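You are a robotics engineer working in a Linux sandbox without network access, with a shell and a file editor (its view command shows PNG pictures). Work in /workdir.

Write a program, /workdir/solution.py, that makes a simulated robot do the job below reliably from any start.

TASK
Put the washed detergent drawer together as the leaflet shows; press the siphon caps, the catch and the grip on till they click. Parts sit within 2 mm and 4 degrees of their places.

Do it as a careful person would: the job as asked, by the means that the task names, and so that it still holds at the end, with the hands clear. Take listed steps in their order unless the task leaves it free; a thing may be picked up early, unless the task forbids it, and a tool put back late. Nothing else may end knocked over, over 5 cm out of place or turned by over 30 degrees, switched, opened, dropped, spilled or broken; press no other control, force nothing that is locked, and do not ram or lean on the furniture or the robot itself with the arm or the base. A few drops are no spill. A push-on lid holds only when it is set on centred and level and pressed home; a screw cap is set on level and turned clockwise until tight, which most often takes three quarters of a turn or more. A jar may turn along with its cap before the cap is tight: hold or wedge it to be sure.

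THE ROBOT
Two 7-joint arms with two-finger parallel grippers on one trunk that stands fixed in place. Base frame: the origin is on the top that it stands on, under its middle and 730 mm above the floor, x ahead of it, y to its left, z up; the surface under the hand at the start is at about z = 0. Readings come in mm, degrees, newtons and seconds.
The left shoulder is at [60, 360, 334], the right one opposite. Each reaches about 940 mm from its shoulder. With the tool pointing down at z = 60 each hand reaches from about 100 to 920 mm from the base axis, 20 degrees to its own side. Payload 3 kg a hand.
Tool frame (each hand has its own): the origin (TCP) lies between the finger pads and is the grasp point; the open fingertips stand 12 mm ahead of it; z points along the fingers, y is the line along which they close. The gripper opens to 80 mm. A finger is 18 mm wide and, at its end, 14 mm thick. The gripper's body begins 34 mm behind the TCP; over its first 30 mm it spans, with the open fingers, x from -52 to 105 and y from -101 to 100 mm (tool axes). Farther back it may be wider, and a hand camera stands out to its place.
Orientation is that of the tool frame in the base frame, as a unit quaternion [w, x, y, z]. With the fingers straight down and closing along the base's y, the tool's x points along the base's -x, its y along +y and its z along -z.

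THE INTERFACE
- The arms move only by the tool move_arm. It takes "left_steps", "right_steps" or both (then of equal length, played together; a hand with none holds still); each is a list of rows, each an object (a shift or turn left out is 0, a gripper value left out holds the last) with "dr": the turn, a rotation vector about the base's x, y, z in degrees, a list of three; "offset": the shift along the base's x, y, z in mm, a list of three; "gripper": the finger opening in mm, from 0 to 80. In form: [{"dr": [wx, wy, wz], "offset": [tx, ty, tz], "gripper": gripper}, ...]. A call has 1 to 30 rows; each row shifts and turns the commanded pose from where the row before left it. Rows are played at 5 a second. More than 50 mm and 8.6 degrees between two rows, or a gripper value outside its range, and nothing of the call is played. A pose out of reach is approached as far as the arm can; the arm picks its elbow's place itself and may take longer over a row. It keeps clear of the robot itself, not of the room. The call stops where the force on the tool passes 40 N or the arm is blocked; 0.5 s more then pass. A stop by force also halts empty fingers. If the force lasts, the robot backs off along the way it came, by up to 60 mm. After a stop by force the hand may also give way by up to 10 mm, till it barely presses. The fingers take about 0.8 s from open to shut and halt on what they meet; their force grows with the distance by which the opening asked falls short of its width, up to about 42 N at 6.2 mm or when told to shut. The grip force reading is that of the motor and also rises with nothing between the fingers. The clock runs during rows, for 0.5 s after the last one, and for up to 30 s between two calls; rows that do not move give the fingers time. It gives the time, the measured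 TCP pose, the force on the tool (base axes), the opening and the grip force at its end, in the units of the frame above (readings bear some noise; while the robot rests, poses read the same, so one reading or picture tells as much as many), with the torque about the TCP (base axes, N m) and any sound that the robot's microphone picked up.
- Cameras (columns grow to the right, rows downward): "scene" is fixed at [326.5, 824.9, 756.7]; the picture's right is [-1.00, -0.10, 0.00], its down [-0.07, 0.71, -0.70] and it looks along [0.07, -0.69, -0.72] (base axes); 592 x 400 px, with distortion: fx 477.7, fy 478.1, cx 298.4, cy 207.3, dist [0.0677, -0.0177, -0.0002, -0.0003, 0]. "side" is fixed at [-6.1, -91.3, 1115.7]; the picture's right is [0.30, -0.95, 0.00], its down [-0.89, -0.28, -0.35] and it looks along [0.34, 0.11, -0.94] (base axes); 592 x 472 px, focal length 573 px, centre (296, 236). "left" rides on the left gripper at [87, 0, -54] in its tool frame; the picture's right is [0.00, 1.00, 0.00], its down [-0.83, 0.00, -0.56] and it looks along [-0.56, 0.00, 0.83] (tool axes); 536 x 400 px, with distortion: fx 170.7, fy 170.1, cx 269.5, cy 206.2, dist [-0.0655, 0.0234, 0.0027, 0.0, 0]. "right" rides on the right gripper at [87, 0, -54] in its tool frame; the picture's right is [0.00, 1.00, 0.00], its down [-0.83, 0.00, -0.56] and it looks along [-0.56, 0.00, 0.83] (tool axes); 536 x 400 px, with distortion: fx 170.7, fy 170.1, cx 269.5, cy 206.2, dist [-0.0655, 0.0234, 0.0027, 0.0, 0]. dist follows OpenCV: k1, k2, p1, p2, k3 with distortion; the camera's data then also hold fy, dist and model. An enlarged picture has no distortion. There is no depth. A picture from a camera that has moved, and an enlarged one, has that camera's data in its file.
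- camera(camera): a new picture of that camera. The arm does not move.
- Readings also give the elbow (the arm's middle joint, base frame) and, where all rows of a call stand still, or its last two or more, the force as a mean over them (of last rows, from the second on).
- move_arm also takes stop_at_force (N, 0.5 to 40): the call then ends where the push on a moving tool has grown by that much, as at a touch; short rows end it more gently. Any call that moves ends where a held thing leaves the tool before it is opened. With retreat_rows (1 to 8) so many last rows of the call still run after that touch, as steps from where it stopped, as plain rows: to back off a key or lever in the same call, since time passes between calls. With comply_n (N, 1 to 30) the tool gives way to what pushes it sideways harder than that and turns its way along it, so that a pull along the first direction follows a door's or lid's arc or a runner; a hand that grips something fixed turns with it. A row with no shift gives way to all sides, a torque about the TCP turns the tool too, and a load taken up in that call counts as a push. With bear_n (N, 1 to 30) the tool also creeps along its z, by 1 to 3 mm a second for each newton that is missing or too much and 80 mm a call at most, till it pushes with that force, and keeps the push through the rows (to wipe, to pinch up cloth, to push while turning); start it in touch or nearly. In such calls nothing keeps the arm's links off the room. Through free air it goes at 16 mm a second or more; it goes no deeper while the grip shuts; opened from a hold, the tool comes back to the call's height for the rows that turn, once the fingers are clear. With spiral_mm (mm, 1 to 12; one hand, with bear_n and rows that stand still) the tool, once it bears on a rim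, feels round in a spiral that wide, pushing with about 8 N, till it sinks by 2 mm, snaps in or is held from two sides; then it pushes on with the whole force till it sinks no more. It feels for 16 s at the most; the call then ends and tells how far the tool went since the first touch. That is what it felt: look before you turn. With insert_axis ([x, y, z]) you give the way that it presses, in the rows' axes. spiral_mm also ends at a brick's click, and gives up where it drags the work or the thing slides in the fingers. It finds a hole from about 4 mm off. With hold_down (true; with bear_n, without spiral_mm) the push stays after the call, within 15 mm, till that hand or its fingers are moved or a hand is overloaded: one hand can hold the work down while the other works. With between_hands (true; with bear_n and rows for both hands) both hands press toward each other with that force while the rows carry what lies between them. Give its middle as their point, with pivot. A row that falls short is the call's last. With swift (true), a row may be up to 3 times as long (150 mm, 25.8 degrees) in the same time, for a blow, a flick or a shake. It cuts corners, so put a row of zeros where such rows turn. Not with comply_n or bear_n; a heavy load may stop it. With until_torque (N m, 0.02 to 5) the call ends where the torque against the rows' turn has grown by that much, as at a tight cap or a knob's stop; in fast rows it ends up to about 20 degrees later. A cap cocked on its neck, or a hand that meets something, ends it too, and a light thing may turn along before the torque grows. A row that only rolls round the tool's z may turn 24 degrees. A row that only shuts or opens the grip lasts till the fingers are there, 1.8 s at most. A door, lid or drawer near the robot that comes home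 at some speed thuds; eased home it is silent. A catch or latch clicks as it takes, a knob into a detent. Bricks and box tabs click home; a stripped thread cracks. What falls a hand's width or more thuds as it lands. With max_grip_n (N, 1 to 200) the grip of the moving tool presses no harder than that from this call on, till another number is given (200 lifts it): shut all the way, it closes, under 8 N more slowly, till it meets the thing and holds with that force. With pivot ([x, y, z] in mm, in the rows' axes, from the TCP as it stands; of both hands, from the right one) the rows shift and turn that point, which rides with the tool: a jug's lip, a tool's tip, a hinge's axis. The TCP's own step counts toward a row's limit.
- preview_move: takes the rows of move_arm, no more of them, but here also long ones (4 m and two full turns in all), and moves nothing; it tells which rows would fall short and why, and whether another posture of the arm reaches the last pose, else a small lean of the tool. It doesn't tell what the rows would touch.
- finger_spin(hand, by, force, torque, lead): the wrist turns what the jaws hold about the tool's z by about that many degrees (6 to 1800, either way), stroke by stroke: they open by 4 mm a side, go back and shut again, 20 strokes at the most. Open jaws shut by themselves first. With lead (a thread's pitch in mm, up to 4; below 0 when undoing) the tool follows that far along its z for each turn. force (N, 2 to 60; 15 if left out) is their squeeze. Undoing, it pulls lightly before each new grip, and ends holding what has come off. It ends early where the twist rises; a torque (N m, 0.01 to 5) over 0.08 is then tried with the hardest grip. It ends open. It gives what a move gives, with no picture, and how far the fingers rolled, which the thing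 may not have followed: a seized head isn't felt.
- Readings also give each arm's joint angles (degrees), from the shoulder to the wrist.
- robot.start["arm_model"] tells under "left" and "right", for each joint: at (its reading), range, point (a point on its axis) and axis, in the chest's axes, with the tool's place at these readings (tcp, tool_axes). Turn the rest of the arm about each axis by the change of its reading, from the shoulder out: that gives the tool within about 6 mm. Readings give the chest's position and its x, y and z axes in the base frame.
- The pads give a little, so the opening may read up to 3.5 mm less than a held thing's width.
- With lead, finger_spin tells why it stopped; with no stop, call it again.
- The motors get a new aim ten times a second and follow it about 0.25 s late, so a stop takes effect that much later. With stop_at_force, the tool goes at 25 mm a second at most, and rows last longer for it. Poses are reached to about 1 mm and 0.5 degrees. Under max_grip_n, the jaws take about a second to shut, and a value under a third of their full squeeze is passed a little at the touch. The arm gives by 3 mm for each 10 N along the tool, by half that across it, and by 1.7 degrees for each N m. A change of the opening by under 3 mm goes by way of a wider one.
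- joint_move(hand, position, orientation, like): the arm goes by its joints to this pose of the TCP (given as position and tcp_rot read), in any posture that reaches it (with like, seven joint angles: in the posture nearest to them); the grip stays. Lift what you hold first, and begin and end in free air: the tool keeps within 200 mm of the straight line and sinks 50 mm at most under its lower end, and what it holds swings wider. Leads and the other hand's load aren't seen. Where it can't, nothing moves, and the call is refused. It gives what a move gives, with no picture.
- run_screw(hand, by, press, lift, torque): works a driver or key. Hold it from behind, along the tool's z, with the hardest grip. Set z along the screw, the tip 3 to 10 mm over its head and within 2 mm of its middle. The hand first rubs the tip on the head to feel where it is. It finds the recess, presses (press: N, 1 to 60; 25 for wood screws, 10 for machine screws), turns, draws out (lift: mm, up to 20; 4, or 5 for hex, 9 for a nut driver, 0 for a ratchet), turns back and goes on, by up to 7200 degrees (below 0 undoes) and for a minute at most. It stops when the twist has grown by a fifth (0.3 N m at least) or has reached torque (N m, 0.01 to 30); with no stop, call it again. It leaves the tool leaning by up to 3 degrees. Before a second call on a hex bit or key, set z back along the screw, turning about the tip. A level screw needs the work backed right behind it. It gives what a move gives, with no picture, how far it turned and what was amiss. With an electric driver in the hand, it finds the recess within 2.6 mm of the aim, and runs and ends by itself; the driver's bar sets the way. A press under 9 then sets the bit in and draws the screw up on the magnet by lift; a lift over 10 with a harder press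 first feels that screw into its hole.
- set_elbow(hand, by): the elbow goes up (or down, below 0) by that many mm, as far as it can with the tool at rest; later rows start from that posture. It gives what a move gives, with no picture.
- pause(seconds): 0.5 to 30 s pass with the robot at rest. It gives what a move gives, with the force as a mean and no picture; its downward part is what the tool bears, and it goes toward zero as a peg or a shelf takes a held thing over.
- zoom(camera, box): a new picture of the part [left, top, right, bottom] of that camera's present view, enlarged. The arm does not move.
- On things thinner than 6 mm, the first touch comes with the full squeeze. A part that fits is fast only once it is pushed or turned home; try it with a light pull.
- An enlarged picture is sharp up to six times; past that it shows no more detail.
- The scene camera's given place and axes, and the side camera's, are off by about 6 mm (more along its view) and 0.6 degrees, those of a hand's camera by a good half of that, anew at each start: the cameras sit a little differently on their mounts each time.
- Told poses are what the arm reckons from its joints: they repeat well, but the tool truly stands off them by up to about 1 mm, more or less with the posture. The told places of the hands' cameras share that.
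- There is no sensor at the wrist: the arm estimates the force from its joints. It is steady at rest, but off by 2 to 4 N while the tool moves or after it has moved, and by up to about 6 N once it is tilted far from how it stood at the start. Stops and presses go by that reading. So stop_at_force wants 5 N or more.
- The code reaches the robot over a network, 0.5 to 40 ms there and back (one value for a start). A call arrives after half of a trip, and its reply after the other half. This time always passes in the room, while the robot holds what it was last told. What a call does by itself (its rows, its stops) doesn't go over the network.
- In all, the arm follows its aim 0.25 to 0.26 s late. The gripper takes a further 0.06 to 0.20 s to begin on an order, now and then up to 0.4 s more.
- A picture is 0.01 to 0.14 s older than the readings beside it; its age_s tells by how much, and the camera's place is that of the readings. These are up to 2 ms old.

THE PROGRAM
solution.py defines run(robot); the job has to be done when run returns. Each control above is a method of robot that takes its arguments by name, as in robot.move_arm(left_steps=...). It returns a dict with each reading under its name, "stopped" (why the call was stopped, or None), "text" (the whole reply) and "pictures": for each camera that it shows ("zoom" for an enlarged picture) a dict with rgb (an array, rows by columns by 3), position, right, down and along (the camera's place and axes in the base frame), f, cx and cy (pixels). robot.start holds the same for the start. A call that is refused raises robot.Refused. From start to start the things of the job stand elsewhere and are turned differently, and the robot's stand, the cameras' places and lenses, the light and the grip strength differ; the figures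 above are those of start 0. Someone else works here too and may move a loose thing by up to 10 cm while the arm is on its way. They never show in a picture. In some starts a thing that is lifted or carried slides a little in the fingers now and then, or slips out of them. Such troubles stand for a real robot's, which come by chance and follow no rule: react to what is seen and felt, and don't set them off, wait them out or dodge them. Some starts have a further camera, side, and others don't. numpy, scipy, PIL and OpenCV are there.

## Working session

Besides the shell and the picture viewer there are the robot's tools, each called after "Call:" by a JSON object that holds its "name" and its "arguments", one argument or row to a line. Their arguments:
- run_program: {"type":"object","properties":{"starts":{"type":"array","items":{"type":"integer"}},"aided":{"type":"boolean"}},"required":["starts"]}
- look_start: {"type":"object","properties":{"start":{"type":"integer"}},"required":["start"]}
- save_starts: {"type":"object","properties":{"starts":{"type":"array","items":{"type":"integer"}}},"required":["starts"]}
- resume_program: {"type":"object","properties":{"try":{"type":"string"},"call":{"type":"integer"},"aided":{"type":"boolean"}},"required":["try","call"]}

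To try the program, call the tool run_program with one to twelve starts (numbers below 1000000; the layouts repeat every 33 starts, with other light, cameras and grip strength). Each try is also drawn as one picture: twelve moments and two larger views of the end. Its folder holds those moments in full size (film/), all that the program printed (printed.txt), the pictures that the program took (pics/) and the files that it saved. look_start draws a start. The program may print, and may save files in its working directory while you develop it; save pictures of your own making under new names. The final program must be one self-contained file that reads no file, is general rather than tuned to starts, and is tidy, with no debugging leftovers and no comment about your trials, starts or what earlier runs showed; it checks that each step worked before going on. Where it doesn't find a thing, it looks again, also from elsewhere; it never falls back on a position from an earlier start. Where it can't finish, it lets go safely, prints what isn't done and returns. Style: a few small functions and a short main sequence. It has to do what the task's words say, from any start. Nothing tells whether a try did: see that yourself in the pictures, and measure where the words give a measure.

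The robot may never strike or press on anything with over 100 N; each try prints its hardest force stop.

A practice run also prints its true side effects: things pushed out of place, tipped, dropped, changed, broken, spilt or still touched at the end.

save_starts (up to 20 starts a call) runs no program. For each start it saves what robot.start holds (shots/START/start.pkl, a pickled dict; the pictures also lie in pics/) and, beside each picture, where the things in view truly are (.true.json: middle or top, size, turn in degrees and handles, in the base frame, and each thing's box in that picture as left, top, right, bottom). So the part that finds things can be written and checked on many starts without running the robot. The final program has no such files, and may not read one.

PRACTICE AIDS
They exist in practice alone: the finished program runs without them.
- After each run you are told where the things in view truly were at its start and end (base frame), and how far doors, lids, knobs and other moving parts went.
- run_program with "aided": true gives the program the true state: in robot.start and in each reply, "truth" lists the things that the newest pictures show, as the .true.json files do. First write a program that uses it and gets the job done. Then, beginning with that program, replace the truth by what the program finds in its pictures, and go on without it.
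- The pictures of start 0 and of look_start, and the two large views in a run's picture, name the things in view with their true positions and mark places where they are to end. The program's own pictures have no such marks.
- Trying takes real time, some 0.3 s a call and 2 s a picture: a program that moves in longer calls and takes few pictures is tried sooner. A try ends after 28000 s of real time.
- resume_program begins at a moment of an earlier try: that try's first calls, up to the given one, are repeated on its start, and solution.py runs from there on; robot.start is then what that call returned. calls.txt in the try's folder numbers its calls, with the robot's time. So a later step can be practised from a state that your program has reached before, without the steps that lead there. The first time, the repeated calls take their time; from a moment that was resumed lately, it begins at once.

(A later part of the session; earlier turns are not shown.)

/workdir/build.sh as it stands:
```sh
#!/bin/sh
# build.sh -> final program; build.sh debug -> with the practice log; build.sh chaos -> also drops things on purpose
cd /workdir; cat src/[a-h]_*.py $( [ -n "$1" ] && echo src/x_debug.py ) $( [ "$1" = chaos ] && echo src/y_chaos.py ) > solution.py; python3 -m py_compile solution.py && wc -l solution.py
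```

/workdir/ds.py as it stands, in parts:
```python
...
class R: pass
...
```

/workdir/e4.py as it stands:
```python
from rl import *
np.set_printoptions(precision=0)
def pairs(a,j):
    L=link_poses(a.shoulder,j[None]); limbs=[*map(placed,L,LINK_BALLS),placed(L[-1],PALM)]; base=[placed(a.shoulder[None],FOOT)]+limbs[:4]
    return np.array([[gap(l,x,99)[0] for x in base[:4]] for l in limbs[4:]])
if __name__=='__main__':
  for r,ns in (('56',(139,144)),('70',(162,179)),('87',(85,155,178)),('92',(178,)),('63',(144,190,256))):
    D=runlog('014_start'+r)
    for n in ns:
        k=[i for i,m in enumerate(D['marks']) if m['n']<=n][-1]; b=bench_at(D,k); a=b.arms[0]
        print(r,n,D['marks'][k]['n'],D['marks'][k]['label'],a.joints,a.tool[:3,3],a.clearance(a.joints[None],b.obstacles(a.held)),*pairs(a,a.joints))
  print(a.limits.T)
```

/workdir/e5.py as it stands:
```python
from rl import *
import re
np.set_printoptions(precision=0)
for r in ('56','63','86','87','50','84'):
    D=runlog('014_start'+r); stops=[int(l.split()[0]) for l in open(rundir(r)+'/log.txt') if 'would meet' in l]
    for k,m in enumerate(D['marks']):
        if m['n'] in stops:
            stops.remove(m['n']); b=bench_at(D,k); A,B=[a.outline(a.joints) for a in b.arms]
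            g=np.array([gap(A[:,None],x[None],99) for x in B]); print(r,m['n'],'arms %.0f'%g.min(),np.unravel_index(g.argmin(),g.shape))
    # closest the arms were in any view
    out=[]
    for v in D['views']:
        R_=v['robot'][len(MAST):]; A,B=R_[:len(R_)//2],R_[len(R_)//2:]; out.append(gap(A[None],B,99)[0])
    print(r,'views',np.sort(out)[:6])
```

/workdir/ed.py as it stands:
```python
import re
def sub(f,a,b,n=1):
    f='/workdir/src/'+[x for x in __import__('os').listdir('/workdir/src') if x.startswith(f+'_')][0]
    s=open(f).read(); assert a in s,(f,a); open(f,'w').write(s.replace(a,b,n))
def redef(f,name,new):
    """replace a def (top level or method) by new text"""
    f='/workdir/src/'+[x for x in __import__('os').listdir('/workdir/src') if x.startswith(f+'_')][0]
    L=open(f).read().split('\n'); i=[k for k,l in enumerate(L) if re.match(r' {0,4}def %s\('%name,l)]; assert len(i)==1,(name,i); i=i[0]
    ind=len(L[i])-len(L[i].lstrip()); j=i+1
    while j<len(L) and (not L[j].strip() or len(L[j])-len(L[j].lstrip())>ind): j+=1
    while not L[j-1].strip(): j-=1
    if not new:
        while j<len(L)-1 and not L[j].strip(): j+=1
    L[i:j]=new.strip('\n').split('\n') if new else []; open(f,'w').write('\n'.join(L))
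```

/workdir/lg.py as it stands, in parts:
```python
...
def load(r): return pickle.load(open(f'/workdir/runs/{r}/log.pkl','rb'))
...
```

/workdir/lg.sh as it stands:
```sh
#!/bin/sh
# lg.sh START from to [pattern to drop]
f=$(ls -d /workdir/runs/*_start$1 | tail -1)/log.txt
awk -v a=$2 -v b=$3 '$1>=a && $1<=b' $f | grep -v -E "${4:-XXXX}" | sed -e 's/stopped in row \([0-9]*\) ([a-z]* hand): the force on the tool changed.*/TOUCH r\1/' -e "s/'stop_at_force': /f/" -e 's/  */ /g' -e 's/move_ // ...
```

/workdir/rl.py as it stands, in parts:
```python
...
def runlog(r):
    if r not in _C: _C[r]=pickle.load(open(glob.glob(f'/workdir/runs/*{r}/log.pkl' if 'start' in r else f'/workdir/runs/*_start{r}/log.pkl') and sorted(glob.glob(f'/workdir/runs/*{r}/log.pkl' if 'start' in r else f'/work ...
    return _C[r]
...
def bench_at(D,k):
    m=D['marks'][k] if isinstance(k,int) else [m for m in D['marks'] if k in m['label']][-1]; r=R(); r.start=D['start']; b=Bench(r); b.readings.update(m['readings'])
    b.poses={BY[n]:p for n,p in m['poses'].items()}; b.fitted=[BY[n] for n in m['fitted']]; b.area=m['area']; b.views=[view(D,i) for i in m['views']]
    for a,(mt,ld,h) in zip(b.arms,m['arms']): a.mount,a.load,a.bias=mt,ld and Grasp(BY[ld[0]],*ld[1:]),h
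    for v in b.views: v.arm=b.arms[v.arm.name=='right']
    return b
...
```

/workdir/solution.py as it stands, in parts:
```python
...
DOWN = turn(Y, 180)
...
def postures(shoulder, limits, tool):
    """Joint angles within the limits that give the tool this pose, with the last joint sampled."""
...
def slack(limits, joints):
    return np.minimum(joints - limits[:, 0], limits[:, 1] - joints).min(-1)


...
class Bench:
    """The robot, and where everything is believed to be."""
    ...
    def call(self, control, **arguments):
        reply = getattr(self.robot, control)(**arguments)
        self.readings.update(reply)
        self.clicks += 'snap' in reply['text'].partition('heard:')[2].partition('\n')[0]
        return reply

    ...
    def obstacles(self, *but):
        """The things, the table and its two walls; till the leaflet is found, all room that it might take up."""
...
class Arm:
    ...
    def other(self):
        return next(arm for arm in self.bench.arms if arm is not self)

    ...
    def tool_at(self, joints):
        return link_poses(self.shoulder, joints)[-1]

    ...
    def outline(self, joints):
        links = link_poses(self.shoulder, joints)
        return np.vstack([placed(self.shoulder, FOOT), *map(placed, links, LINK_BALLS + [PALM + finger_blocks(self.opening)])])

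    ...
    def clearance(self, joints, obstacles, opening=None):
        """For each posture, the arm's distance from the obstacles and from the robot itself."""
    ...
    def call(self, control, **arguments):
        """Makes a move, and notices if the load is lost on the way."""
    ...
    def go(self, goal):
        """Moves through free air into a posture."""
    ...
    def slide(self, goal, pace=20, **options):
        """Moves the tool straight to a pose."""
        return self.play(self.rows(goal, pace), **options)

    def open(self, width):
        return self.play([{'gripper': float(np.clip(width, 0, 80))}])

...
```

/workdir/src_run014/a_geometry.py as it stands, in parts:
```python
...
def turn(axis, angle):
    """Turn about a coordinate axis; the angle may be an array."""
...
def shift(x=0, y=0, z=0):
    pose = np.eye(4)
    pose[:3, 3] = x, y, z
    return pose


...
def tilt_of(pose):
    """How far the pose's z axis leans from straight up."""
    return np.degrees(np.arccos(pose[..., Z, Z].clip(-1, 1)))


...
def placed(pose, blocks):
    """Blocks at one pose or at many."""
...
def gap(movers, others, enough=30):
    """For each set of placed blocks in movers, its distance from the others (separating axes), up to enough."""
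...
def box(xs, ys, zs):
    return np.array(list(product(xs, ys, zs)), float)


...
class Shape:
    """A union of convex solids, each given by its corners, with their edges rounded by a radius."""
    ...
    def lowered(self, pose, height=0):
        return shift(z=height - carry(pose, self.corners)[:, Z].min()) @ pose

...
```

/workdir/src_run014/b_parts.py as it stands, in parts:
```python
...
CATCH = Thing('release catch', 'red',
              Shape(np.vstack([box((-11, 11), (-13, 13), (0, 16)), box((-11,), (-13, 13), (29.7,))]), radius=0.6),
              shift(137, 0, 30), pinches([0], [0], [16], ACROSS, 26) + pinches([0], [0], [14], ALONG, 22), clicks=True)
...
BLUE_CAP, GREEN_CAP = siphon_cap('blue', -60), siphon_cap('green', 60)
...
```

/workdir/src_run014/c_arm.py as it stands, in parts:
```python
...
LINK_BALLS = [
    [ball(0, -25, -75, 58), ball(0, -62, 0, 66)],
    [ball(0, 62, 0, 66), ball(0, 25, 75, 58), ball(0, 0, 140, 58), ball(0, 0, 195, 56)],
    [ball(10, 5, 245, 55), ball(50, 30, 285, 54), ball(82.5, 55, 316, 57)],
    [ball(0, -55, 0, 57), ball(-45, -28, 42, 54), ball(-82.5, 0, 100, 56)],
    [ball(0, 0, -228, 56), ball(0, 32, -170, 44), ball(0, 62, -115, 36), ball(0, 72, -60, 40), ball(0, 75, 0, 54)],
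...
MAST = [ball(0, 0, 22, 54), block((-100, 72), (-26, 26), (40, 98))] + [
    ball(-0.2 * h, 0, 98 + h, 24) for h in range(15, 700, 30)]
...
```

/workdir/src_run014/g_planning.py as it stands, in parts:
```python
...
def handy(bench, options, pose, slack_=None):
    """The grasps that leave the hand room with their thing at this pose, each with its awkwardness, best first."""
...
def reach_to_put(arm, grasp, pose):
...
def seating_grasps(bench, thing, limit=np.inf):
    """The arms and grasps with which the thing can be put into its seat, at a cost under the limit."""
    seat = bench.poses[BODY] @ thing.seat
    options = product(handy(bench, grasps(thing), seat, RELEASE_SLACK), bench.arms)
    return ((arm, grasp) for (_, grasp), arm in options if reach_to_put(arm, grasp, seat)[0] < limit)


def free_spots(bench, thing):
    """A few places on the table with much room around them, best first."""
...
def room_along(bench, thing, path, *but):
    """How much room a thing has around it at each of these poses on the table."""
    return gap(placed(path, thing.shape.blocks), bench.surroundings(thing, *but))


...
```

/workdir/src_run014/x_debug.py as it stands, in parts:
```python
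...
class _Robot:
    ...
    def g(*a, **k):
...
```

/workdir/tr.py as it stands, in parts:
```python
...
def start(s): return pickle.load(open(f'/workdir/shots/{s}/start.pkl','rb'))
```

```bash
cd /workdir; python3 - <<'E'
from ed import *
sub('b','''              Shape(np.vstack([box((-11, 11), (-13, 13), (0, 16)), box((-11,), (-13, 13), (29.7,))]), radius=0.6),''',
'''              Shape(box((-11, 11), (-13, 13), (0, 12)),
                    np.vstack([box((-11, 11), (-13, 13), (12, 16)), box((-11,), (-13, 13), (30,))]), radius=0.4),''')
E
cat > e6.py <<'E'
from rl import *
D=runlog('014_start44'); b=bench_at(D,65); a=b.arms[1]; g=a.load; th=GREEN_CAP
print(g.pose, a.mishaps)
takers = list(islice(seating_grasps(b, th), 10)); print([(x.name,180-tilt_of(y.pose)) for x,y in takers])
sp=free_spots(b,th); print(sp)
poses = [shift(*place) @ turn(Z, yaw) for place in sp for yaw in range(0, 360, 45)]
print(room_along(b,th,np.array(poses)))
tips = [inv(g.pose) @ turn(Y, angle) @ g.pose for angle in sorted(range(-25, 30, 5), key=abs)]
for t in tips:
    t=th.shape.lowered(t); print('%.0f'%tilt_of(t),bool(handy(b,[g],poses[0]@t,10)),[round(reach_to_put(a,g,p@t)[0]) if reach_to_put(a,g,p@t)[0]<99 else '-' for p in poses[:16]])
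E
python3 e6.py
```

```text
[[ -0.43  -0.25   0.87 -32.33]
 [ -0.5    0.87   0.     0.2 ]
 [ -0.75  -0.43  -0.5   23.  ]
 [  0.     0.     0.     1.  ]] []
[('left', np.float64(0.0)), ('right', np.float64(0.0)), ('left', np.float64(0.0)), ('right', np.float64(0.0)), ('left', np.float64(0.0)), ('right', np.float64(0.0)), ('left', np.float64(0.0)), ('right', np.float64(0.0)), ('left', np.float64(14.999999999999972)), ('right', np.float64(14.999999999999972))]
[array([ 600., -225.,    0.]), array([550., 475.,   0.]), array([ 200., -200.,    0.]), array([200.,  25.,   0.]), array([ 500., -175.,    0.]), array([450.,   0.,   0.])]
[30.   30.   30.   30.   30.   30.   30.   30.   30.   30.   30.   30.   30.   30.   30.   30.   30.   30.   30.   30.   30.   30.   30.   30.   30.   30.   30.   30.
 30.   30.   30.   30.   30.   30.   30.   30.   30.   30.   30.   30.   23.55 18.95 23.55 18.95 23.55 18.95 23.55 18.95]
0 False ['-', '-', '-', '-', '-', 14, '-', '-', '-', '-', '-', '-', '-', '-', '-', '-']
5 False ['-', '-', '-', '-', 15, 13, '-', '-', '-', '-', '-', '-', '-', '-', '-', '-']
5 False ['-', '-', '-', '-', '-', 14, '-', '-', '-', '-', '-', '-', '-', '-', '-', '-']
10 False ['-', '-', '-', '-', 14, 13, '-', '-', '-', '-', '-', '-', '-', '-', '-', '-']
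10 False ['-', '-', '-', '-', '-', 15, '-', '-', '-', '-', '-', '-', '-', '-', '-', '-']
15 False ['-', '-', '-', '-', 13, 12, '-', '-', '-', '-', '-', '-', '-', '-', '-', '-']
15 False ['-', '-', '-', '-', '-', '-', '-', '-', '-', '-', '-', '-', '-', '-', '-', '-']
20 False ['-', '-', '-', 15, 13, 12, '-', '-', '-', '-', '-', '-', '-', '-', '-', '-']
20 False ['-', '-', '-', '-', '-', '-', '-', '-', '-', '-', '-', '-', '-', '-', '-', '-']
25 False ['-', '-', '-', 14, 12, 11, '-', '-', '-', '-', '-', '-', '-', '-', '-', '-']
25 False ['-', '-', '-', '-', '-', '-', '-', '-', '-', '-', '-', '-', '-', '-', '-', '-']
```

```bash
cd /workdir; python3 e4.py; python3 e5.py; grep -h -E "would meet" runs/014*/log.txt | sed -e 's/.*would meet/would meet/' | cut -c1-30 | sort | uniq -c; for r in 34 44 50 52 63 70 74 84 86 87 92; do echo $r $(grep -E "would meet|REFUSED" runs/014_start$r/log.txt | awk '{print $1 ($3=="REFUSED"?"r":"m")}'); done
```

```text
56 139 139 press_home left [-112.  -18.   71.  172.   52.   22.  179.] [221. 116.  99.] (array([4.]), array([30.])) [99. 99. 76. 69.] [99. 99. 49. 99.] [99. 99. 99. 99.]
56 144 144 insert left [-163.   -2.  113.  174.   21.    6.  198.] [221. 116.  67.] (array([-1.]), array([30.])) [99. 99. 70. 67.] [99. 99. 42. 99.] [99. 99. 99. 99.]
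70 162 162 inspect liquid gate [-104.   19.  134.  164.  154.  -31.   55.] [238. 425. 156.] (array([30.]), array([27.])) [99. 99. 92. 72.] [96. 99. 27. 99.] [72. 95. 30. 99.]
70 179 179 inspect liquid gate [ 60. -17. -33. 163. 164. -33.  41.] [239. 426. 169.] (array([30.]), array([30.])) [99. 99. 96. 72.] [99. 45. 99. 99.] [74. 32. 99. 99.]
87 85 82 press_home right [ -0. -40.  -0. 105.  -0. 115.   0.] [323. 358. 659.] (array([30.]), array([30.])) [99. 99. 99. 72.] [99. 99. 99. 99.] [99. 99. 99. 99.]
87 155 155 insert left [-107.  -33.   64.  174.   57.   38.   90.] [198. 119. 127.] (array([30.]), array([30.])) [99. 99. 71. 67.] [99. 99. 43. 99.] [99. 99. 83. 99.]
87 178 178 insert left [-106.  -33.   63.  174.   56.   38.   86.] [198. 119. 128.] (array([30.]), array([30.])) [99. 99. 70. 67.] [99. 99. 43. 99.] [99. 99. 81. 99.]
92 178 178 inspect liquid gate [ -6. -33.  57. 174.  50.  37.  94.] [289. 525. 140.] (array([30.]), array([30.])) [99. 99. 70. 67.] [99. 99. 47. 99.] [99. 99. 85. 99.]
63 144 144 insert left [-65. -43.  62. 174.  58.  45.  33.] [322. 260. 152.] (array([30.]), array([30.])) [99. 99. 70. 67.] [99. 99. 42. 99.] [99. 99. 76. 99.]
63 190 190 insert left [-65. -43.  62. 174.  58.  45.  33.] [322. 260. 152.] (array([30.]), array([30.])) [99. 99. 70. 67.] [99. 99. 42. 99.] [99. 99. 76. 99.]
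63 256 256 inspect liquid gate [ -6. -41.  58. 174.  53.  44.  92.] [288. 526. 158.] (array([30.]), array([30.])) [99. 99. 70. 67.] [99. 99. 47. 99.] [99. 99. 76. 99.]
[[-164.  -99. -164.    6. -164.  -33. -119.]
 [ 164.   99.  164.  174.  164.  179.  209.]]
56 222 arms 56 (np.int64(29), np.int64(24))
56 489 arms 49 (np.int64(29), np.int64(24))
56 views [26. 26. 29. 31. 35. 35.]
63 144 arms 99 (np.int64(0), np.int64(0))
63 190 arms 99 (np.int64(0), np.int64(0))
63 views [18. 18. 27. 28. 28. 32.]
86 views [28. 28. 28. 34. 34. 37.]
87 147 arms 99 (np.int64(0), np.int64(0))
87 178 arms 99 (np.int64(0), np.int64(0))
87 views [23. 23. 26. 26. 26. 28.]
50 views [26. 29. 29. 32. 32. 36.]
84 views [27. 27. 28. 28. 30. 37.]
     37 would meet the other arm; shor
     38 would meet the robot's body; s
34 92r 94r 96r 97r 99r 272r
44
50 252r 253r 255r 257r 259r 260r 261r 263r 265r 266r 268r 270r 271r 272r 274r 276r 277r 279r 281r 282r 283r 284m 291r 293r 294r 296r 298r 299r 301r 304r 305r 306r 307r 309r 311r 312r 314r 316r 317r 318r 320r 322r 323r 325r 327r 328r 329r 331r 333r 334r 336r 338r 339r 340r 342r 344r 345r 347r 348m 436r
52 107r 108r 110r 112r 114r 115r 116r 118r 120r 121r 123r 227r
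63 80r 82r 84r 85r 86m 87r 88m 127r 128r 130r 132r 134r 135r 136r 138r 140r 141r 142m 143r 144m 145r 146r 147r 148r 149m 150r 151m 152r 153r 154m 155r 156m 157r 158r 159r 160m 161r 162m 163r 164r 165m 166r 167m 168r 169r 170r 171r 172m 173r 174m 175r 176r 177m 178r 179m 180r 181r 182r 183m 184r 185m 186r 187r 188m 189r 190m 193r 243r 245r 247r 248r 250r 254m 273r 275r 277r 279r 419r 421r 423r 425r
70 160m 162m 177m 329r 330r 420r 422r 424r 426r 484r
74 107r 108r 109r 111r 113r 114r 116r 118r 119r 120r 122r 123m 124r 125r 126m 142r 144r 146r 148r 163r
84 89r 119r 121r 123r 124r 126r 140r 142r 144r 146r 147m 149r 151r 152r 154r 155m 156r 157r 158m 160r 162r 164r 165r 166m 167r 168m
86 216r 218r 219r 221r 223r 224r 226r 228r 229r 230r 231r 233r 235r 236r 238r 240r 241r 242r 244r 246r 247r 249r 278r 280r 282r 284r
87 111r 113r 115r 117r 129r 130r 132r 133r 135r 137r 138r 139r 141r 143r 144r 146r 147m 154m 156r 157r 158r 159r 160m 161r 162m 163r 164r 165m 166r 167m 168r 169r 170r 171m 172r 173m 174r 175r 176m 177r 178m 181r 187r 189r 191r 192r 193m 483r
92 47r 49r 50r 52r 54r 55r 57r 160r 162r 163r 164r 166r 168r 169r 171r 176m
```

```bash
cd /workdir; for r in 50 63 70 74 84 87 92; do echo $r $(grep -E "would meet" runs/014_start$r/log.txt | sed -e 's/^ *\([0-9]*\) *[0-9]* *\([a-z_]*\) \([lr]\).*would meet the \(.\).*/\1\2-\3-\4/'); done; ./lg.sh 84 136 170 'truth|fit' 200
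```

```text
50 284go-l-r 348go-l-r
63 86go-r-o 88go-r-o 142go-l-r 144go-l-r 149go-l-r 151go-l-r 154go-l-r 156go-l-r 160go-l-r 162go-l-r 165go-l-r 167go-l-r 172go-l-r 174go-l-r 177go-l-r 179go-l-r 183go-l-r 185go-l-r 188go-l-r 190go-l-r 254approach-l-r
70 160approach-l-r 162release-l-r 177approach-l-r
74 123go-l-r 126go-l-r
84 147go-r-o 155go-r-o 158go-r-o 166go-r-o 168go-r-o
87 147go-l-r 154approach-l-r 160go-l-r 162go-l-r 165go-l-r 167go-l-r 171go-l-r 173go-l-r 176go-l-r 178go-l-r 193go-r-o
92 176approach-l-r
 136 278 go l joint -> [538.6, 283.7, 357.2] F [0.2, 2.4, 3.2] w 3.4 
 137 279 go l joint -> [480.8, 227.0, 204.1] F [0.1, 1.7, 2.5] w 3.4 
 138 281 go l joint -> [445.4, 136.2, 127.0] F [-2.5, 1.6, -0.5] w 3.4 
 138 284 > aim left
 140 284 REFUSED joint_move it found no way there; nothing moved
 141 284 go r joint -> [426.0, -165.5, 535.0] F [1.7, -0.1, 0.0] w 79.6 
 142 286 REFUSED joint_move it found no way there; nothing moved
 143 286 go r joint -> [414.9, -55.2, 456.9] F [-0.1, -0.4, -1.0] w 79.6 
 144 287 REFUSED joint_move it found no way there; nothing moved
 145 287 go r joint -> [392.4, -2.8, 415.5] F [0.5, -0.4, -1.1] w 79.6 
 146 288 REFUSED joint_move it found no way there; nothing moved
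 147 288 go r 4 [-32.2 46.1 -40.6] -> [373.9, 24.2, 391.4] F [2.0, 0.5, 0.8] w 79.6 right hand out of reach, approached as far as the arm can: row 3 (row 3: the arm would meet the other arm; short by 
 148 289 go r joint -> [363.5, 22.5, 436.0] F [0.5, 0.0, -1.0] w 79.6 
 149 291 REFUSED joint_move it found no way there; nothing moved
 150 291 go r joint -> [364.5, 28.4, 420.8] F [1.3, -0.9, 0.9] w 79.6 
 151 292 REFUSED joint_move it found no way there; nothing moved
 152 292 REFUSED joint_move it found no way there; nothing moved
 153 292 go r joint -> [364.3, 31.7, 414.3] F [0.7, -0.1, -1.6] w 79.6 
 154 293 REFUSED joint_move it found no way there; nothing moved
 155 293 go r 1 [-0.8 2.5 -9.9] -> [364.4, 32.5, 411.9] F [1.6, -1.8, -1.8] w 79.6 right hand out of reach, approached as far as the arm can: row 1 (row 1: the arm would meet the other arm; short by 8
 156 294 REFUSED joint_move it found no way there; nothing moved
 157 294 REFUSED joint_move it found no way there; nothing moved
 158 294 go r 1 [ -1.5 3.8 -12.6] -> [364.4, 32.4, 412.0] F [1.3, -1.5, -2.1] w 79.6 right hand out of reach, approached as far as the arm can: row 1 (row 1: the arm would meet the other arm; short by
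 159 294 go r joint -> [355.3, 12.7, 455.2] F [-1.1, 1.2, -3.1] w 79.6 
 160 296 REFUSED joint_move it found no way there; nothing moved
 161 296 go r joint -> [362.7, 16.5, 435.6] F [1.1, -2.0, -0.2] w 79.6 
 162 297 REFUSED joint_move it found no way there; nothing moved
 163 297 go r joint -> [363.6, 25.5, 412.8] F [1.2, 0.0, -0.4] w 79.6 
 164 298 REFUSED joint_move it found no way there; nothing moved
 165 298 REFUSED joint_move it found no way there; nothing moved
 166 298 go r 1 [ -1.1 6.6 -15.1] -> [363.2, 28.8, 403.7] F [0.5, -0.6, -0.2] w 79.6 right hand out of reach, approached as far as the arm can: row 1 (row 1: the arm would meet the other arm; short by
 167 299 REFUSED joint_move it found no way there; nothing moved
 168 299 go r 2 [ -3. 14.5 -28.8] -> [363.3, 28.7, 403.8] F [0.5, -0.6, -0.3] w 79.6 right hand out of reach, approached as far as the arm can: row 1 (row 1: the arm would meet the other arm; short by
 169 300 go r joint -> [389.9, -39.4, 584.2] F [-0.6, 1.0, -2.7] w 79.6 
 170 302 go r joint -> [406.8, -2.9, 568.9] F [1.0, 0.3, -0.9] w 79.6 
```

```bash
cd /workdir; cat t_arm.py; cat src/probe_base.py | head -60; cat tr.py
```

```text
exec(open('src/a_geometry.py').read()+open('src/c_arm.py').read())
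from tr import *; from geo import project; from mont import mont; from lg import load
def draw(p,B,sc=1.5):
    im=cv2.resize(p['rgb'][:,:,::-1],None,fx=sc,fy=sc,interpolation=cv2.INTER_CUBIC)
    H,W=p['rgb'].shape[:2]; u,v=np.meshgrid(np.arange(0,W,2.),np.arange(0,H,2.)); K=np.array([[p['f'],0,p['cx']],[0,p.get('fy',p['f']),p['cy']],[0,0,1]])
    n=cv2.undistortPoints(np.stack([u,v],-1).reshape(-1,1,2)+1,K,p.get('dist',np.zeros(5)))[:,0]
    P=p['position']+3000*(n[:,:1]*p['right']+n[:,1:]*p['down']+p['along'])
    m=np.concatenate([screened(c,p['position'],B) for c in np.array_split(P,10)]).reshape(u.shape).astype(np.uint8)
    cs,_=cv2.findContours(cv2.resize(m,im.shape[1::-1]),cv2.RETR_LIST,cv2.CHAIN_APPROX_NONE); cv2.drawContours(im,cs,-1,(0,0,255),1); return im
def robot_blocks(st):
    B=[placed(np.eye(4),MAST)]
    for h,sg in(('left',-1),('right',1)):
        sh=shift(60,-360*sg,334); q=np.array(st[h+'_joint angles'])*[sg,1,sg,1,sg,1,sg]; L=link_poses(sh,q)
        B+=[placed(sh,FOOT)]+[placed(l,b) for l,b in zip(L,LINK_BALLS+[PALM+finger_blocks(st[h+'_grip_width'])])]
    return np.vstack(B)
if __name__=='__main__':
    print({tuple(start(s)['chest position']) for s in range(33)})
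    st=start(0); sh=shift(60,-360,334); lim=np.array(st['arm_model']['right']['range']); T=link_poses(sh,st['arm_model']['right']['at'])[-1]; print(T.round(3))
    Q=postures(sh,lim,T); print(len(Q),abs(step_between(link_poses(sh,Q)[-1],T)).max()); T2=shift(0,0,50)@T; print(np.median(abs(step_between(link_poses(sh,follow(sh,Q,T2))[-1],T2))))
    ims=[]
    for s,c in((13,'side'),(26,'scene'),(24,'scene')):
        st=start(s); im=draw(st['pictures'][c],robot_blocks(st),1.1); r=[t for t in truth(s) if t['name']=='short divider'][0]['centre']
        for dx in (300,400,500):
            for dy in (300,400,500,-1000,-1100,-1200):
                cv2.circle(im,tuple((project(st['pictures'][c],[r[0]+dx,r[1]+dy,0])*1.1).astype(int)),2,(0,255,255),-1)
        ims.append(im)
    L=load('004_start9'); ims+=[draw(L[i],robot_blocks(L[i]['state']),1.1) for i in(3,5)]
    L=load('007_start9'); ims+=[draw(L[i],robot_blocks(L[i]['state']),1.1) for i in(13,)]
    mont(ims,'pics/m.png',3)
import numpy as np, pickle, time
from scipy.spatial.transform import Rotation as Rot
def project(p,P):
    P=np.asarray(P,float)-np.asarray(p['position']); x=P@np.asarray(p['right']); y=P@np.asarray(p['down']); z=P@np.asarray(p['along'])
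    x=x/z;y=y/z
    if 'dist' in p:
        k1,k2,p1,p2,k3=p['dist']; r2=x*x+y*y; k=1+k1*r2+k2*r2*r2+k3*r2**3
        x,y=x*k+2*p1*x*y+p2*(r2+2*x*x),y*k+p1*(r2+2*y*y)+2*p2*x*y
    return np.stack([p['cx']+p['f']*x,p['cy']+p.get('fy',p['f'])*y],-1)
def down(yaw,pitch=0,roll=0):
    return Rot.from_euler('z',yaw,degrees=True).as_matrix()@np.diag([-1.,1,-1])@Rot.from_euler('y',pitch,degrees=True).as_matrix()@Rot.from_euler('x',roll,degrees=True).as_matrix()
class B:
    def __init__(s,robot):
        s.r=robot; s.s=dict(robot.start); s.log=[]; s.cam={}; s.fixed={}
        for h,p in robot.start['pictures'].items():
            if h in('left','right'):
                P,R=s.pose(h); c=dict(p); c['position']=R.T@(p['position']-P)
                for k in('right','down','along'): c[k]=R.T@p[k]
                s.cam[h]=c
            else: s.fixed[h]=p
    def pose(s,h):
        q=s.s[h+'_tcp_rot']; return np.array(s.s[h+'_position']),Rot.from_quat([*q[1:],q[0]]).as_matrix()
    def call(s,**k):
        r=s.r.move_arm(**k); s.s.update(r)
        if r['stopped']: print('STOP',r['stopped'])
        return r
    def go(s,h,P,R=None,g=None,step=45,rest=1,**k):
        p0,R0=s.pose(h); R=R0 if R is None else R
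        d=np.array(P)-p0; w=Rot.from_matrix(R@R0.T).as_rotvec(degrees=True)
        n=max(1,int(np.ceil(max(np.linalg.norm(d)/step,np.linalg.norm(w)/8))))
        row={'offset':(d/n).tolist(),'dr':(w/n).tolist()}
        if g is not None: row['gripper']=g
        r=s.call(**{h+'_steps':[row]*n+[{}]*rest},**k)
        p1,R1=s.pose(h)
        if np.linalg.norm(p1-P)>2: print(h,'go',np.round(P,1),'err',np.round(p1-P,1),np.round(Rot.from_matrix(R1@R.T).as_rotvec(degrees=True),2),'q',s.s[h+'_joint angles'],'F',s.s[h+'_ft_force'])
        return r
    def view(s,h):
        if h in s.fixed: return s.fixed[h]
        P,R=s.pose(h); c=dict(s.cam[h]); c['position']=P+R@c['position']
        for k in('right','down','along'): c[k]=R@c[k]
        return c
    def shot(s,h,pts=None,tag=''):
        if pts is None: r=s.r.camera(camera=h); p=r['pictures'][h]
        else:
            c=s.view(h); q=project(c,pts); H,W=c['rgb'].shape[:2]
            lo=np.clip(q.min(0)-4,0,[W-12,H-12]); hi=np.clip(q.max(0)+4,lo+10,[W,H])
            r=s.r.zoom(camera=h,box=[int(v) for v in(*lo,*hi)]); p=r['pictures']['zoom']
        s.log.append(dict(p,cam=h,tag=tag,state={k:v for k,v in s.s.items() if k.startswith(('left','right'))},truth=r.get('truth')))
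        return p
    def aim(s,h,target,yaw,dist,pitch=0,off=0):
        R=down(yaw,pitch); c=s.cam[h]; a=np.radians(off); d=R@(c['along']*np.cos(a)+c['down']*np.sin(a))
        return np.array(target)-d*dist-R@c['position'],R
    def save(s): pickle.dump(s.log,open('log.pkl','wb'))
def corners(t,m=0):
    c=np.array([[a,b,d] for a in(-1,1) for b in(-1,1) for d in(-1,1)])*(np.array(t['size'])/2+m)
    return c@Rot.from_euler('z',t['yaw'],degrees=True).as_matrix().T+t['centre']
def cube(c,r): return corners(dict(centre=c,size=[2*r]*3,yaw=0))
def local(t,p): return Rot.from_euler('z',t['yaw'],degrees=True).as_matrix()@np.array(p,float)+[*t['centre'][:2],0]
import json,glob,pickle
def truth(s):
    T={}
    for f in sorted(glob.glob(f'/workdir/shots/{s}/pics/*.true.json')):
        for t in json.load(open(f))['things']:
            T[(t['name'],tuple(t['centre']))]=t
    return sorted(T.values(),key=lambda t:t['name'])
def start(s): return pickle.load(open(f'/workdir/shots/{s}/start.pkl','rb'))
```

```bash
cd /workdir; cat > src/p7.py <<'E'

import pickle,time
def run(robot):
    b=Bench(robot); rnd=np.random.default_rng(int(robot.start['left_position'][0]*10)); L=[]; t0=time.time()
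    for arm in b.arms: arm.slide(shift(-40, 0, 60) @ arm.tool, 40)
    def jm(a,j):
        t=a.tool_at(j); before=a.joints
        try:
            r=b.call('joint_move',hand=a.name,position=t[:3,3].tolist(),orientation=np.roll(Rotation.from_matrix(t[:3,:3]).as_quat(),1).tolist(),like=(j*a.signs).tolist()); out=r['stopped'] or 'ok'
        except robot.Refused as e: out='refused '+str(e)
        L.append((a.name,before,j,a.joints,a.other.joints,out)); return out=='ok' and abs(a.joints-j).max()<4
    def sample(a,lo,hi,lean):
        while True:
            t=shift(*rnd.uniform(lo,hi))@turn(Z,rnd.uniform(0,360))@DOWN@turn(Y,rnd.normal(0,lean))@turn(X,rnd.normal(0,lean/3)); J=postures(a.shoulder,a.limits,t); J=J[slack(a.limits,J)>4]
            if len(J): return J[rnd.integers(len(J))]
    for k in range(70):
      try:
        a=b.arms[rnd.integers(2)]; o=a.other
        for x in sorted(b.arms,key=lambda x:x.name!=(L[-1][0] if L else '')): x.go(x.REST)
        obs=b.obstacles(); s=np.sign(a.shoulder[1,3])
        if k%3:
            while True:
                j=sample(o,(200,-250,310),(520,250,400),20)
                if min(o.clearance(j[None],obs))>25: break
            o.go(j)
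        both=np.vstack([obs,o.outline(o.joints)])
        for rep in range(3):
            for n in range(1500):
                j=sample(a,(100,-350,310),(600,350,600),25) if k%3 else sample(a,(-100,min(0,s*470),310),(300,max(0,s*470),500),40)
                fr,own=a.clearance(j[None],both)
                if min(fr,own)>6 and a.clearance(j[None],obs)[0]>25 and (fr if k%3 else own)<20 and np.min(a.clearance(np.linspace(a.REST,j,60),both))>5: break
            else: break
            lo,hi,t=0,1,1
            if not jm(a,a.REST+(j-a.REST)*.5): hi=.5; t=.25
            else: lo=.5
            for n in range(6):
                if jm(a,a.REST+(j-a.REST)*t): lo=t
                else: hi=t
                if lo==1 or L[-1][-1]=='ok' and hi==t: break
                t=(lo+hi)/2
            a.go(a.REST)
      except Failed as e: print(k,e)
      if time.time()-t0>1000: break
    pickle.dump((L,robot.start),open('log.pkl','wb')); print(len(L),k)
E
cat src/[a-h]_*.py src/p7.py > solution.py; python3 -m py_compile solution.py
```

```text
(no output)
```

Call:
{"name": "run_program", "arguments": {
  "starts": [34,47],
  "aided": true
}}

```text
start 34: the program ran to its end; ended at 1686 s after 822 calls; force stops 0; side effects: none; picture: runs/015_start34/film.png
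truly, at the start (base frame, mm): detergent drawer body middle [295.0, 150.0, 28.0], turned -179.0 degrees; long divider middle [424.0, 363.0, 32.0], turned -63.0 degrees; short divider middle [348.0, 425.0, 29.0], turned -90.0 degrees; liquid gate middle [288.0, 425.0, 37.0], turned -90.0 degrees; filling cover middle [305.0, -372.0, 11.0], turned 164.0 degrees; front panel middle [553.0, -256.0, 41.0], turned -83.0 degrees; siphon cap middle [483.0, -151.0, 20.0], turned 167.0 degrees; siphon cap middle [247.0, -31.0, 20.0], turned 152.0 degrees; pull grip middle [424.0, -39.0, 8.0], turned 172.0 degrees; release catch middle [266.0, 26.0, 15.0], turned -3.0 degrees; leaflet middle [634.0, 91.0, 133.0], turned -89.0 degrees
truly, at the end (base frame, mm): detergent drawer body middle [295.0, 150.0, 28.0], turned -179.0 degrees; long divider middle [424.0, 363.0, 32.0], turned -63.0 degrees; short divider middle [348.0, 425.0, 29.0], turned -90.0 degrees; liquid gate middle [288.0, 425.0, 37.0], turned -90.0 degrees; filling cover middle [305.0, -372.0, 11.0], turned 164.0 degrees; front panel middle [553.0, -256.0, 41.0], turned -83.0 degrees; siphon cap middle [483.0, -151.0, 20.0], turned 167.0 degrees; siphon cap middle [247.0, -31.0, 20.0], turned 152.0 degrees; pull grip middle [424.0, -39.0, 8.0], turned 172.0 degrees; release catch middle [266.0, 26.0, 15.0], turned -3.0 degrees
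58 the left arm has no clear way
335 69

start 47: the program ran to its end; ended at 1746 s after 858 calls; force stops 0; side effects: none; picture: runs/015_start47/film.png
truly, at the start (base frame, mm): detergent drawer body middle [388.0, -8.0, 28.0], turned -82.0 degrees; long divider middle [176.0, 101.0, 26.0], turned -135.0 degrees; short divider middle [348.0, 325.0, 29.0], turned -90.0 degrees; liquid gate middle [288.0, 325.0, 37.0], turned -90.0 degrees; filling cover middle [287.0, -374.0, 11.0], turned -2.0 degrees; front panel middle [589.0, -224.0, 41.0], turned 5.0 degrees; siphon cap middle [253.0, -90.0, 20.0], turned 159.0 degrees; siphon cap middle [422.0, -287.0, 20.0], turned -121.0 degrees; pull grip middle [165.0, -145.0, 8.0], turned 79.0 degrees; release catch middle [331.0, -267.0, 15.0], turned 26.0 degrees; leaflet middle [638.0, 128.0, 133.0], turned -80.0 degrees
truly, at the end (base frame, mm): detergent drawer body middle [388.0, -8.0, 28.0], turned -82.0 degrees; long divider middle [176.0, 101.0, 26.0], turned -135.0 degrees; short divider middle [348.0, 325.0, 29.0], turned -90.0 degrees; liquid gate middle [288.0, 325.0, 37.0], turned -90.0 degrees; filling cover middle [287.0, -374.0, 11.0], turned -2.0 degrees; front panel middle [589.0, -224.0, 41.0], turned 5.0 degrees; siphon cap middle [253.0, -90.0, 20.0], turned 159.0 degrees; siphon cap middle [422.0, -287.0, 20.0], turned -121.0 degrees; pull grip middle [165.0, -145.0, 8.0], turned 79.0 degrees; release catch middle [331.0, -267.0, 15.0], turned 26.0 degrees
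38 the right arm has no clear way
363 69
```

```bash
cd /workdir; ./build.sh debug; cat > e9.py <<'E'
from rl import *
import collections
np.set_printoptions(precision=0)
A=[]
for r in (34,47):
    L,S=pickle.load(open(f'runs/015_start{r}/log.pkl','rb')); A+=L
x=R(); x.start=S; b=Bench(x); arms={a.name:a for a in b.arms}
if __name__=='__main__':
    print(collections.Counter(l[-1] for l in A))
    dev=np.array([abs(l[2]-l[3]).max() for l in A if l[-1]=='ok']); print(np.percentile(dev,[50,80,90,95,99,100]))
    names=['F%d'%i for i in range(7)]+['L%d.%d'%(i+1,k) for i,l in enumerate(LINK_BALLS) for k in range(len(l))]+['P%d'%i for i in range(5)]+['f']*6
    for name,before,j,after,oj,out in A:
        a=arms[name]; 
        if out=='ok' and abs(j-after).max()<4: continue
        if out!='ok' and norm(before-j)>6: continue
        U,V=a.outline(j),a.other.outline(oj); g=np.array([gap(U[:,None],x[None],99) for x in V]); i,k=np.unravel_index(g.argmin(),g.shape)
        m=gap(U[:,None],placed(np.eye(4),MAST),99); s=np.array([gap(U[19:,None],x[None],99) for x in U[:11]]); p,q=np.unravel_index(s.argmin(),s.shape)
        print(name[0],out[:2],'%.0f'%abs(j-after).max(),'arm %.0f'%g.min(),names[k],names[i],'mast %.0f'%m.min(),names[m.argmin()],'self %.0f'%s.min(),names[19+q],names[p])
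E
python3 e9.py
```

```text
1679 solution.py
Counter({'ok': 553, 'refused it found no way there; nothing moved': 145})
[ 2.  4.  5.  7. 19. 34.]
r ok 4 arm 99 F0 F0 mast 99 F0 self 99 L5.0 F0
r ok 7 arm 99 F0 F0 mast 99 F0 self 99 L5.0 F0
r ok 4 arm 99 F0 F0 mast 99 F0 self 99 L5.0 F0
r ok 4 arm 99 F0 F0 mast 99 F0 self 99 L5.0 F0
r re 1 arm 99 F0 F0 mast 99 F0 self 15 f L1.1
r ok 4 arm 85 P0 L6.1 mast 99 F0 self 99 L5.0 F0
r ok 5 arm 86 P1 L6.1 mast 99 F0 self 99 L5.0 F0
r re 1 arm 37 P2 L6.1 mast 99 F0 self 99 L5.0 F0
r re 1 arm 38 P2 L6.1 mast 99 F0 self 99 L5.0 F0
r ok 5 arm 60 P2 L6.1 mast 99 F0 self 99 L5.0 F0
r ok 4 arm 62 P2 L6.1 mast 99 F0 self 99 L5.0 F0
r ok 34 arm 11 P1 L6.1 mast 30 L3.2 self 99 L5.0 F0
r ok 19 arm 15 P1 P1 mast 99 F0 self 91 P1 L1.1
r ok 9 arm 12 L5.0 L6.1 mast 99 F0 self 99 L5.0 F0
r re 3 arm 43 L5.1 L6.1 mast 99 F0 self 99 L5.0 F0
r re 3 arm 50 P0 L6.0 mast 99 F0 self 99 L5.0 F0
r re 2 arm 51 P0 L6.0 mast 99 F0 self 99 L5.0 F0
r re 2 arm 41 P0 L6.0 mast 99 F0 self 99 L5.0 F0
r re 1 arm 42 P0 L6.0 mast 99 F0 self 99 L5.0 F0
r re 1 arm 42 P0 L6.0 mast 99 F0 self 99 L5.0 F0
r ok 11 arm 99 F0 F0 mast 99 F0 self 99 L5.0 F0
r ok 8 arm 99 F0 F0 mast 99 F0 self 99 L5.0 F0
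r ok 6 arm 9 P1 L6.1 mast 99 F0 self 99 L5.0 F0
r ok 16 arm 99 F0 F0 mast 11 P3 self 99 L5.0 F0
r ok 4 arm 19 P3 P2 mast 99 F0 self 99 L5.0 F0
r ok 4 arm 63 L5.1 L5.0 mast 28 L4.0 self 99 L5.0 F0
r re 2 arm 66 P0 L6.0 mast 93 L3.2 self 99 L5.0 F0
r re 2 arm 67 P0 L6.0 mast 96 L3.2 self 99 L5.0 F0
r re 3 arm 33 f L6.2 mast 99 F0 self 99 L5.0 F0
r ok 25 arm 99 F0 F0 mast 65 L3.2 self 99 L5.0 F0
r ok 5 arm 99 F0 F0 mast 75 L3.2 self 99 L5.0 F0
r ok 8 arm 13 L5.4 L6.1 mast 99 F0 self 99 L5.0 F0
r ok 4 arm 99 F0 F0 mast 99 F0 self 8 f L1.1
r ok 5 arm 52 P1 P2 mast 99 F0 self 99 L5.0 F0
r ok 6 arm 12 P1 L6.1 mast 89 L3.2 self 99 L5.0 F0
r ok 33 arm 48 L4.2 L5.0 mast 99 F0 self 99 L5.0 F0
r ok 4 arm 77 P1 L6.1 mast 99 F0 self 99 L5.0 F0
r ok 4 arm 15 P1 P2 mast 99 F0 self 99 L5.0 F0
r re 3 arm 38 P2 L6.1 mast 99 F0 self 99 L5.0 F0
r re 1 arm 40 P2 L6.1 mast 99 F0 self 99 L5.0 F0
r re 1 arm 42 P2 L6.1 mast 99 F0 self 99 L5.0 F0
r re 2 arm 55 P0 L6.1 mast 99 F0 self 99 L5.0 F0
r ok 5 arm 99 F0 F0 mast 99 F0 self 15 P2 L2.0
r ok 7 arm 99 F0 F0 mast 99 F0 self 18 f L1.1
r re 3 arm 10 P0 P1 mast 99 F0 self 99 L5.0 F0
r ok 5 arm 12 P3 L5.3 mast 99 F0 self 99 L5.0 F0
r ok 14 arm 99 F0 F0 mast 99 F0 self 99 L5.0 F0
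r ok 9 arm 99 F0 F0 mast 99 F0 self 99 L5.0 F0
r ok 7 arm 76 P1 L5.0 mast 92 L4.2 self 99 L5.0 F0
r ok 6 arm 13 f P1 mast 99 F0 self 99 L5.0 F0
r ok 11 arm 99 F0 F0 mast 67 L3.2 self 99 L5.0 F0
r ok 5 arm 16 P0 P3 mast 80 L3.1 self 99 L5.0 F0
r ok 4 arm 82 L4.2 L4.2 mast 47 L3.2 self 99 L5.0 F0
r re 4 arm 48 P1 L6.0 mast 99 F0 self 99 L5.0 F0
r re 3 arm 51 P1 L6.0 mast 99 F0 self 99 L5.0 F0
r ok 5 arm 19 L5.4 L5.1 mast 99 F0 self 99 L5.0 F0
r ok 5 arm 9 L5.2 L5.4 mast 99 F0 self 99 L5.0 F0
r re 3 arm 56 P1 L6.0 mast 99 F0 self 99 L5.0 F0
r re 2 arm 64 P1 L6.0 mast 99 F0 self 99 L5.0 F0
r re 1 arm 67 P1 L6.0 mast 99 F0 self 99 L5.0 F0
r re 3 arm 21 P3 L6.0 mast 59 L3.2 self 99 L5.0 F0
r re 2 arm 25 P3 L6.0 mast 60 L3.2 self 99 L5.0 F0
r ok 6 arm 17 P3 L6.1 mast 99 F0 self 99 L5.0 F0
r ok 5 arm 99 F0 F0 mast 99 F0 self 76 f L1.1
r re 3 arm 23 P3 L6.0 mast 99 F0 self 99 L5.0 F0
r re 2 arm 27 P3 L6.0 mast 99 F0 self 99 L5.0 F0
r ok 5 arm 20 P1 P3 mast 99 F0 self 72 P1 L1.1
r ok 5 arm 99 F0 F0 mast 16 f self 99 L5.0 F0
r ok 4 arm 99 F0 F0 mast 99 F0 self 99 L5.0 F0
r ok 4 arm 99 F0 F0 mast 99 F0 self 99 L5.0 F0
r ok 5 arm 19 P1 P3 mast 48 L3.2 self 99 L5.0 F0
r ok 6 arm 99 F0 F0 mast 99 F0 self 13 f L2.0
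r ok 6 arm 99 F0 F0 mast 18 L3.2 self 68 P2 L2.0
r ok 20 arm 11 P1 L6.1 mast 99 F0 self 99 L5.0 F0
r ok 6 arm 99 F0 F0 mast 99 F0 self 99 L5.0 F0
r ok 6 arm 13 P1 L5.4 mast 99 F0 self 99 L5.0 F0
r ok 4 arm 51 P1 L6.1 mast 53 L3.2 self 99 L5.0 F0
r ok 7 arm 46 P0 L6.1 mast 99 F0 self 99 L5.0 F0
r re 4 arm 33 P2 P1 mast 99 F0 self 99 L5.0 F0
r re 2 arm 37 P1 P1 mast 99 F0 self 99 L5.0 F0
r re 1 arm 38 P1 P1 mast 99 F0 self 99 L5.0 F0
r ok 5 arm 99 F0 F0 mast 30 L6.1 self 92 f L2.0
r ok 5 arm 20 P1 L5.1 mast 99 F0 self 99 L5.0 F0
r ok 6 arm 33 P0 L5.4 mast 99 F0 self 99 L5.0 F0
r ok 5 arm 99 F0 F0 mast 51 L3.2 self 99 L5.0 F0
r ok 5 arm 99 F0 F0 mast 60 L3.2 self 99 L5.0 F0
r ok 6 arm 99 F0 F0 mast 99 F0 self 99 L5.0 F0
r ok 4 arm 99 F0 F0 mast 99 F0 self 99 L5.0 F0
r ok 4 arm 99 F0 F0 mast 99 F0 self 99 L5.0 F0
r ok 4 arm 99 F0 F0 mast 99 F0 self 36 f L1.1
r ok 4 arm 99 F0 F0 mast 99 F0 self 40 f L2.0
r ok 6 arm 10 L5.1 L6.1 mast 46 L3.2 self 99 L5.0 F0
r re 1 arm 50 P0 L5.1 mast 53 L3.2 self 99 L5.0 F0
r re 1 arm 54 P0 L5.1 mast 56 L3.2 self 99 L5.0 F0
r re 4 arm 48 P0 L6.0 mast 28 L3.2 self 99 L5.0 F0
r re 3 arm 41 P0 L6.0 mast 99 F0 self 99 L5.0 F0
r re 4 arm 20 P2 L6.1 mast 99 F0 self 99 L5.0 F0
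r re 2 arm 21 P2 L6.1 mast 99 F0 self 99 L5.0 F0
r re 3 arm 40 P0 L6.0 mast 99 F0 self 99 L5.0 F0
r re 2 arm 45 P0 L6.0 mast 99 F0 self 99 L5.0 F0
r ok 5 arm 11 P3 L5.4 mast 99 F0 self 99 L5.0 F0
r re 4 arm 70 P2 L6.0 mast 99 F0 self 99 L5.0 F0
r re 1 arm 62 P2 L6.0 mast 99 F0 self 99 L5.0 F0
r ok 34 arm 99 F0 F0 mast 11 L5.0 self 71 f L2.0
r ok 5 arm 99 F0 F0 mast 99 F0 self 99 L5.0 F0
r ok 9 arm 99 F0 F0 mast 99 F0 self 99 L5.0 F0
r ok 8 arm 99 F0 F0 mast 99 F0 self 99 L5.0 F0
r ok 5 arm 99 F0 F0 mast 99 F0 self 99 L5.0 F0
r ok 4 arm 58 P1 L6.0 mast 99 F0 self 99 L5.0 F0
r ok 4 arm 99 F0 F0 mast 99 F0 self 99 L5.0 F0
r ok 5 arm 99 F0 F0 mast 99 F0 self 99 L5.0 F0
r ok 4 arm 26 f L6.1 mast 99 F0 self 99 L5.0 F0
r ok 5 arm 25 f L6.1 mast 99 F0 self 99 L5.0 F0
r ok 6 arm 99 F0 F0 mast 99 F0 self 19 f L1.1
r ok 7 arm 99 F0 F0 mast 19 L4.0 self 21 f L2.0
r ok 7 arm 9 P2 L6.1 mast 99 F0 self 99 L5.0 F0
r ok 4 arm 97 P2 P3 mast 99 F0 self 99 L5.0 F0
r ok 10 arm 99 F0 F0 mast 99 F0 self 99 L5.0 F0
r ok 4 arm 99 F0 F0 mast 17 P1 self 99 L5.0 F0
r ok 7 arm 99 F0 F0 mast 95 L5.1 self 19 f L2.0
r ok 4 arm 77 P0 L6.0 mast 99 F0 self 99 L5.0 F0
r re 4 arm 21 P2 P1 mast 99 F0 self 99 L5.0 F0
r re 3 arm 37 P1 L5.0 mast 99 F0 self 99 L5.0 F0
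r ok 4 arm 16 P2 P4 mast 99 F0 self 89 L5.3 L1.1
r ok 5 arm 11 P0 L6.1 mast 99 F0 self 99 L5.0 F0
r ok 4 arm 18 P1 L6.1 mast 99 F0 self 99 L5.0 F0
r ok 6 arm 12 P0 P1 mast 55 L3.2 self 99 L5.0 F0
r re 3 arm 99 F0 F0 mast 99 F0 self 12 f L2.0
r ok 15 arm 99 F0 F0 mast 14 L3.2 self 99 L5.0 F0
r re 3 arm 22 P0 L6.1 mast 99 F0 self 99 L5.0 F0
r re 3 arm 26 P0 L6.1 mast 99 F0 self 99 L5.0 F0
r ok 5 arm 17 L5.4 L4.2 mast 30 L4.2 self 99 L5.0 F0
r re 3 arm 35 P1 L6.0 mast 99 F0 self 99 L5.0 F0
r ok 5 arm 17 f P1 mast 99 F0 self 99 L5.0 F0
r ok 5 arm 99 F0 F0 mast 99 F0 self 99 L5.0 F0
r ok 5 arm 99 F0 F0 mast 99 F0 self 99 L5.0 F0
r ok 27 arm 17 P3 L6.1 mast 99 F0 self 99 L5.0 F0
r ok 8 arm 99 F0 F0 mast 99 F0 self 14 f L2.0
r ok 5 arm 99 F0 F0 mast 99 F0 self 19 f L1.1
r ok 6 arm 99 F0 F0 mast 47 P1 self 17 f L2.0
r ok 5 arm 17 P3 P3 mast 99 F0 self 99 L5.0 F0
r ok 5 arm 10 P0 P1 mast 99 F0 self 99 L5.0 F0
r ok 5 arm 16 f P3 mast 99 F0 self 99 L5.0 F0
r ok 5 arm 99 F0 F0 mast 16 P1 self 93 P3 L1.1
r ok 9 arm 99 F0 F0 mast 99 F0 self 53 f L1.1
```

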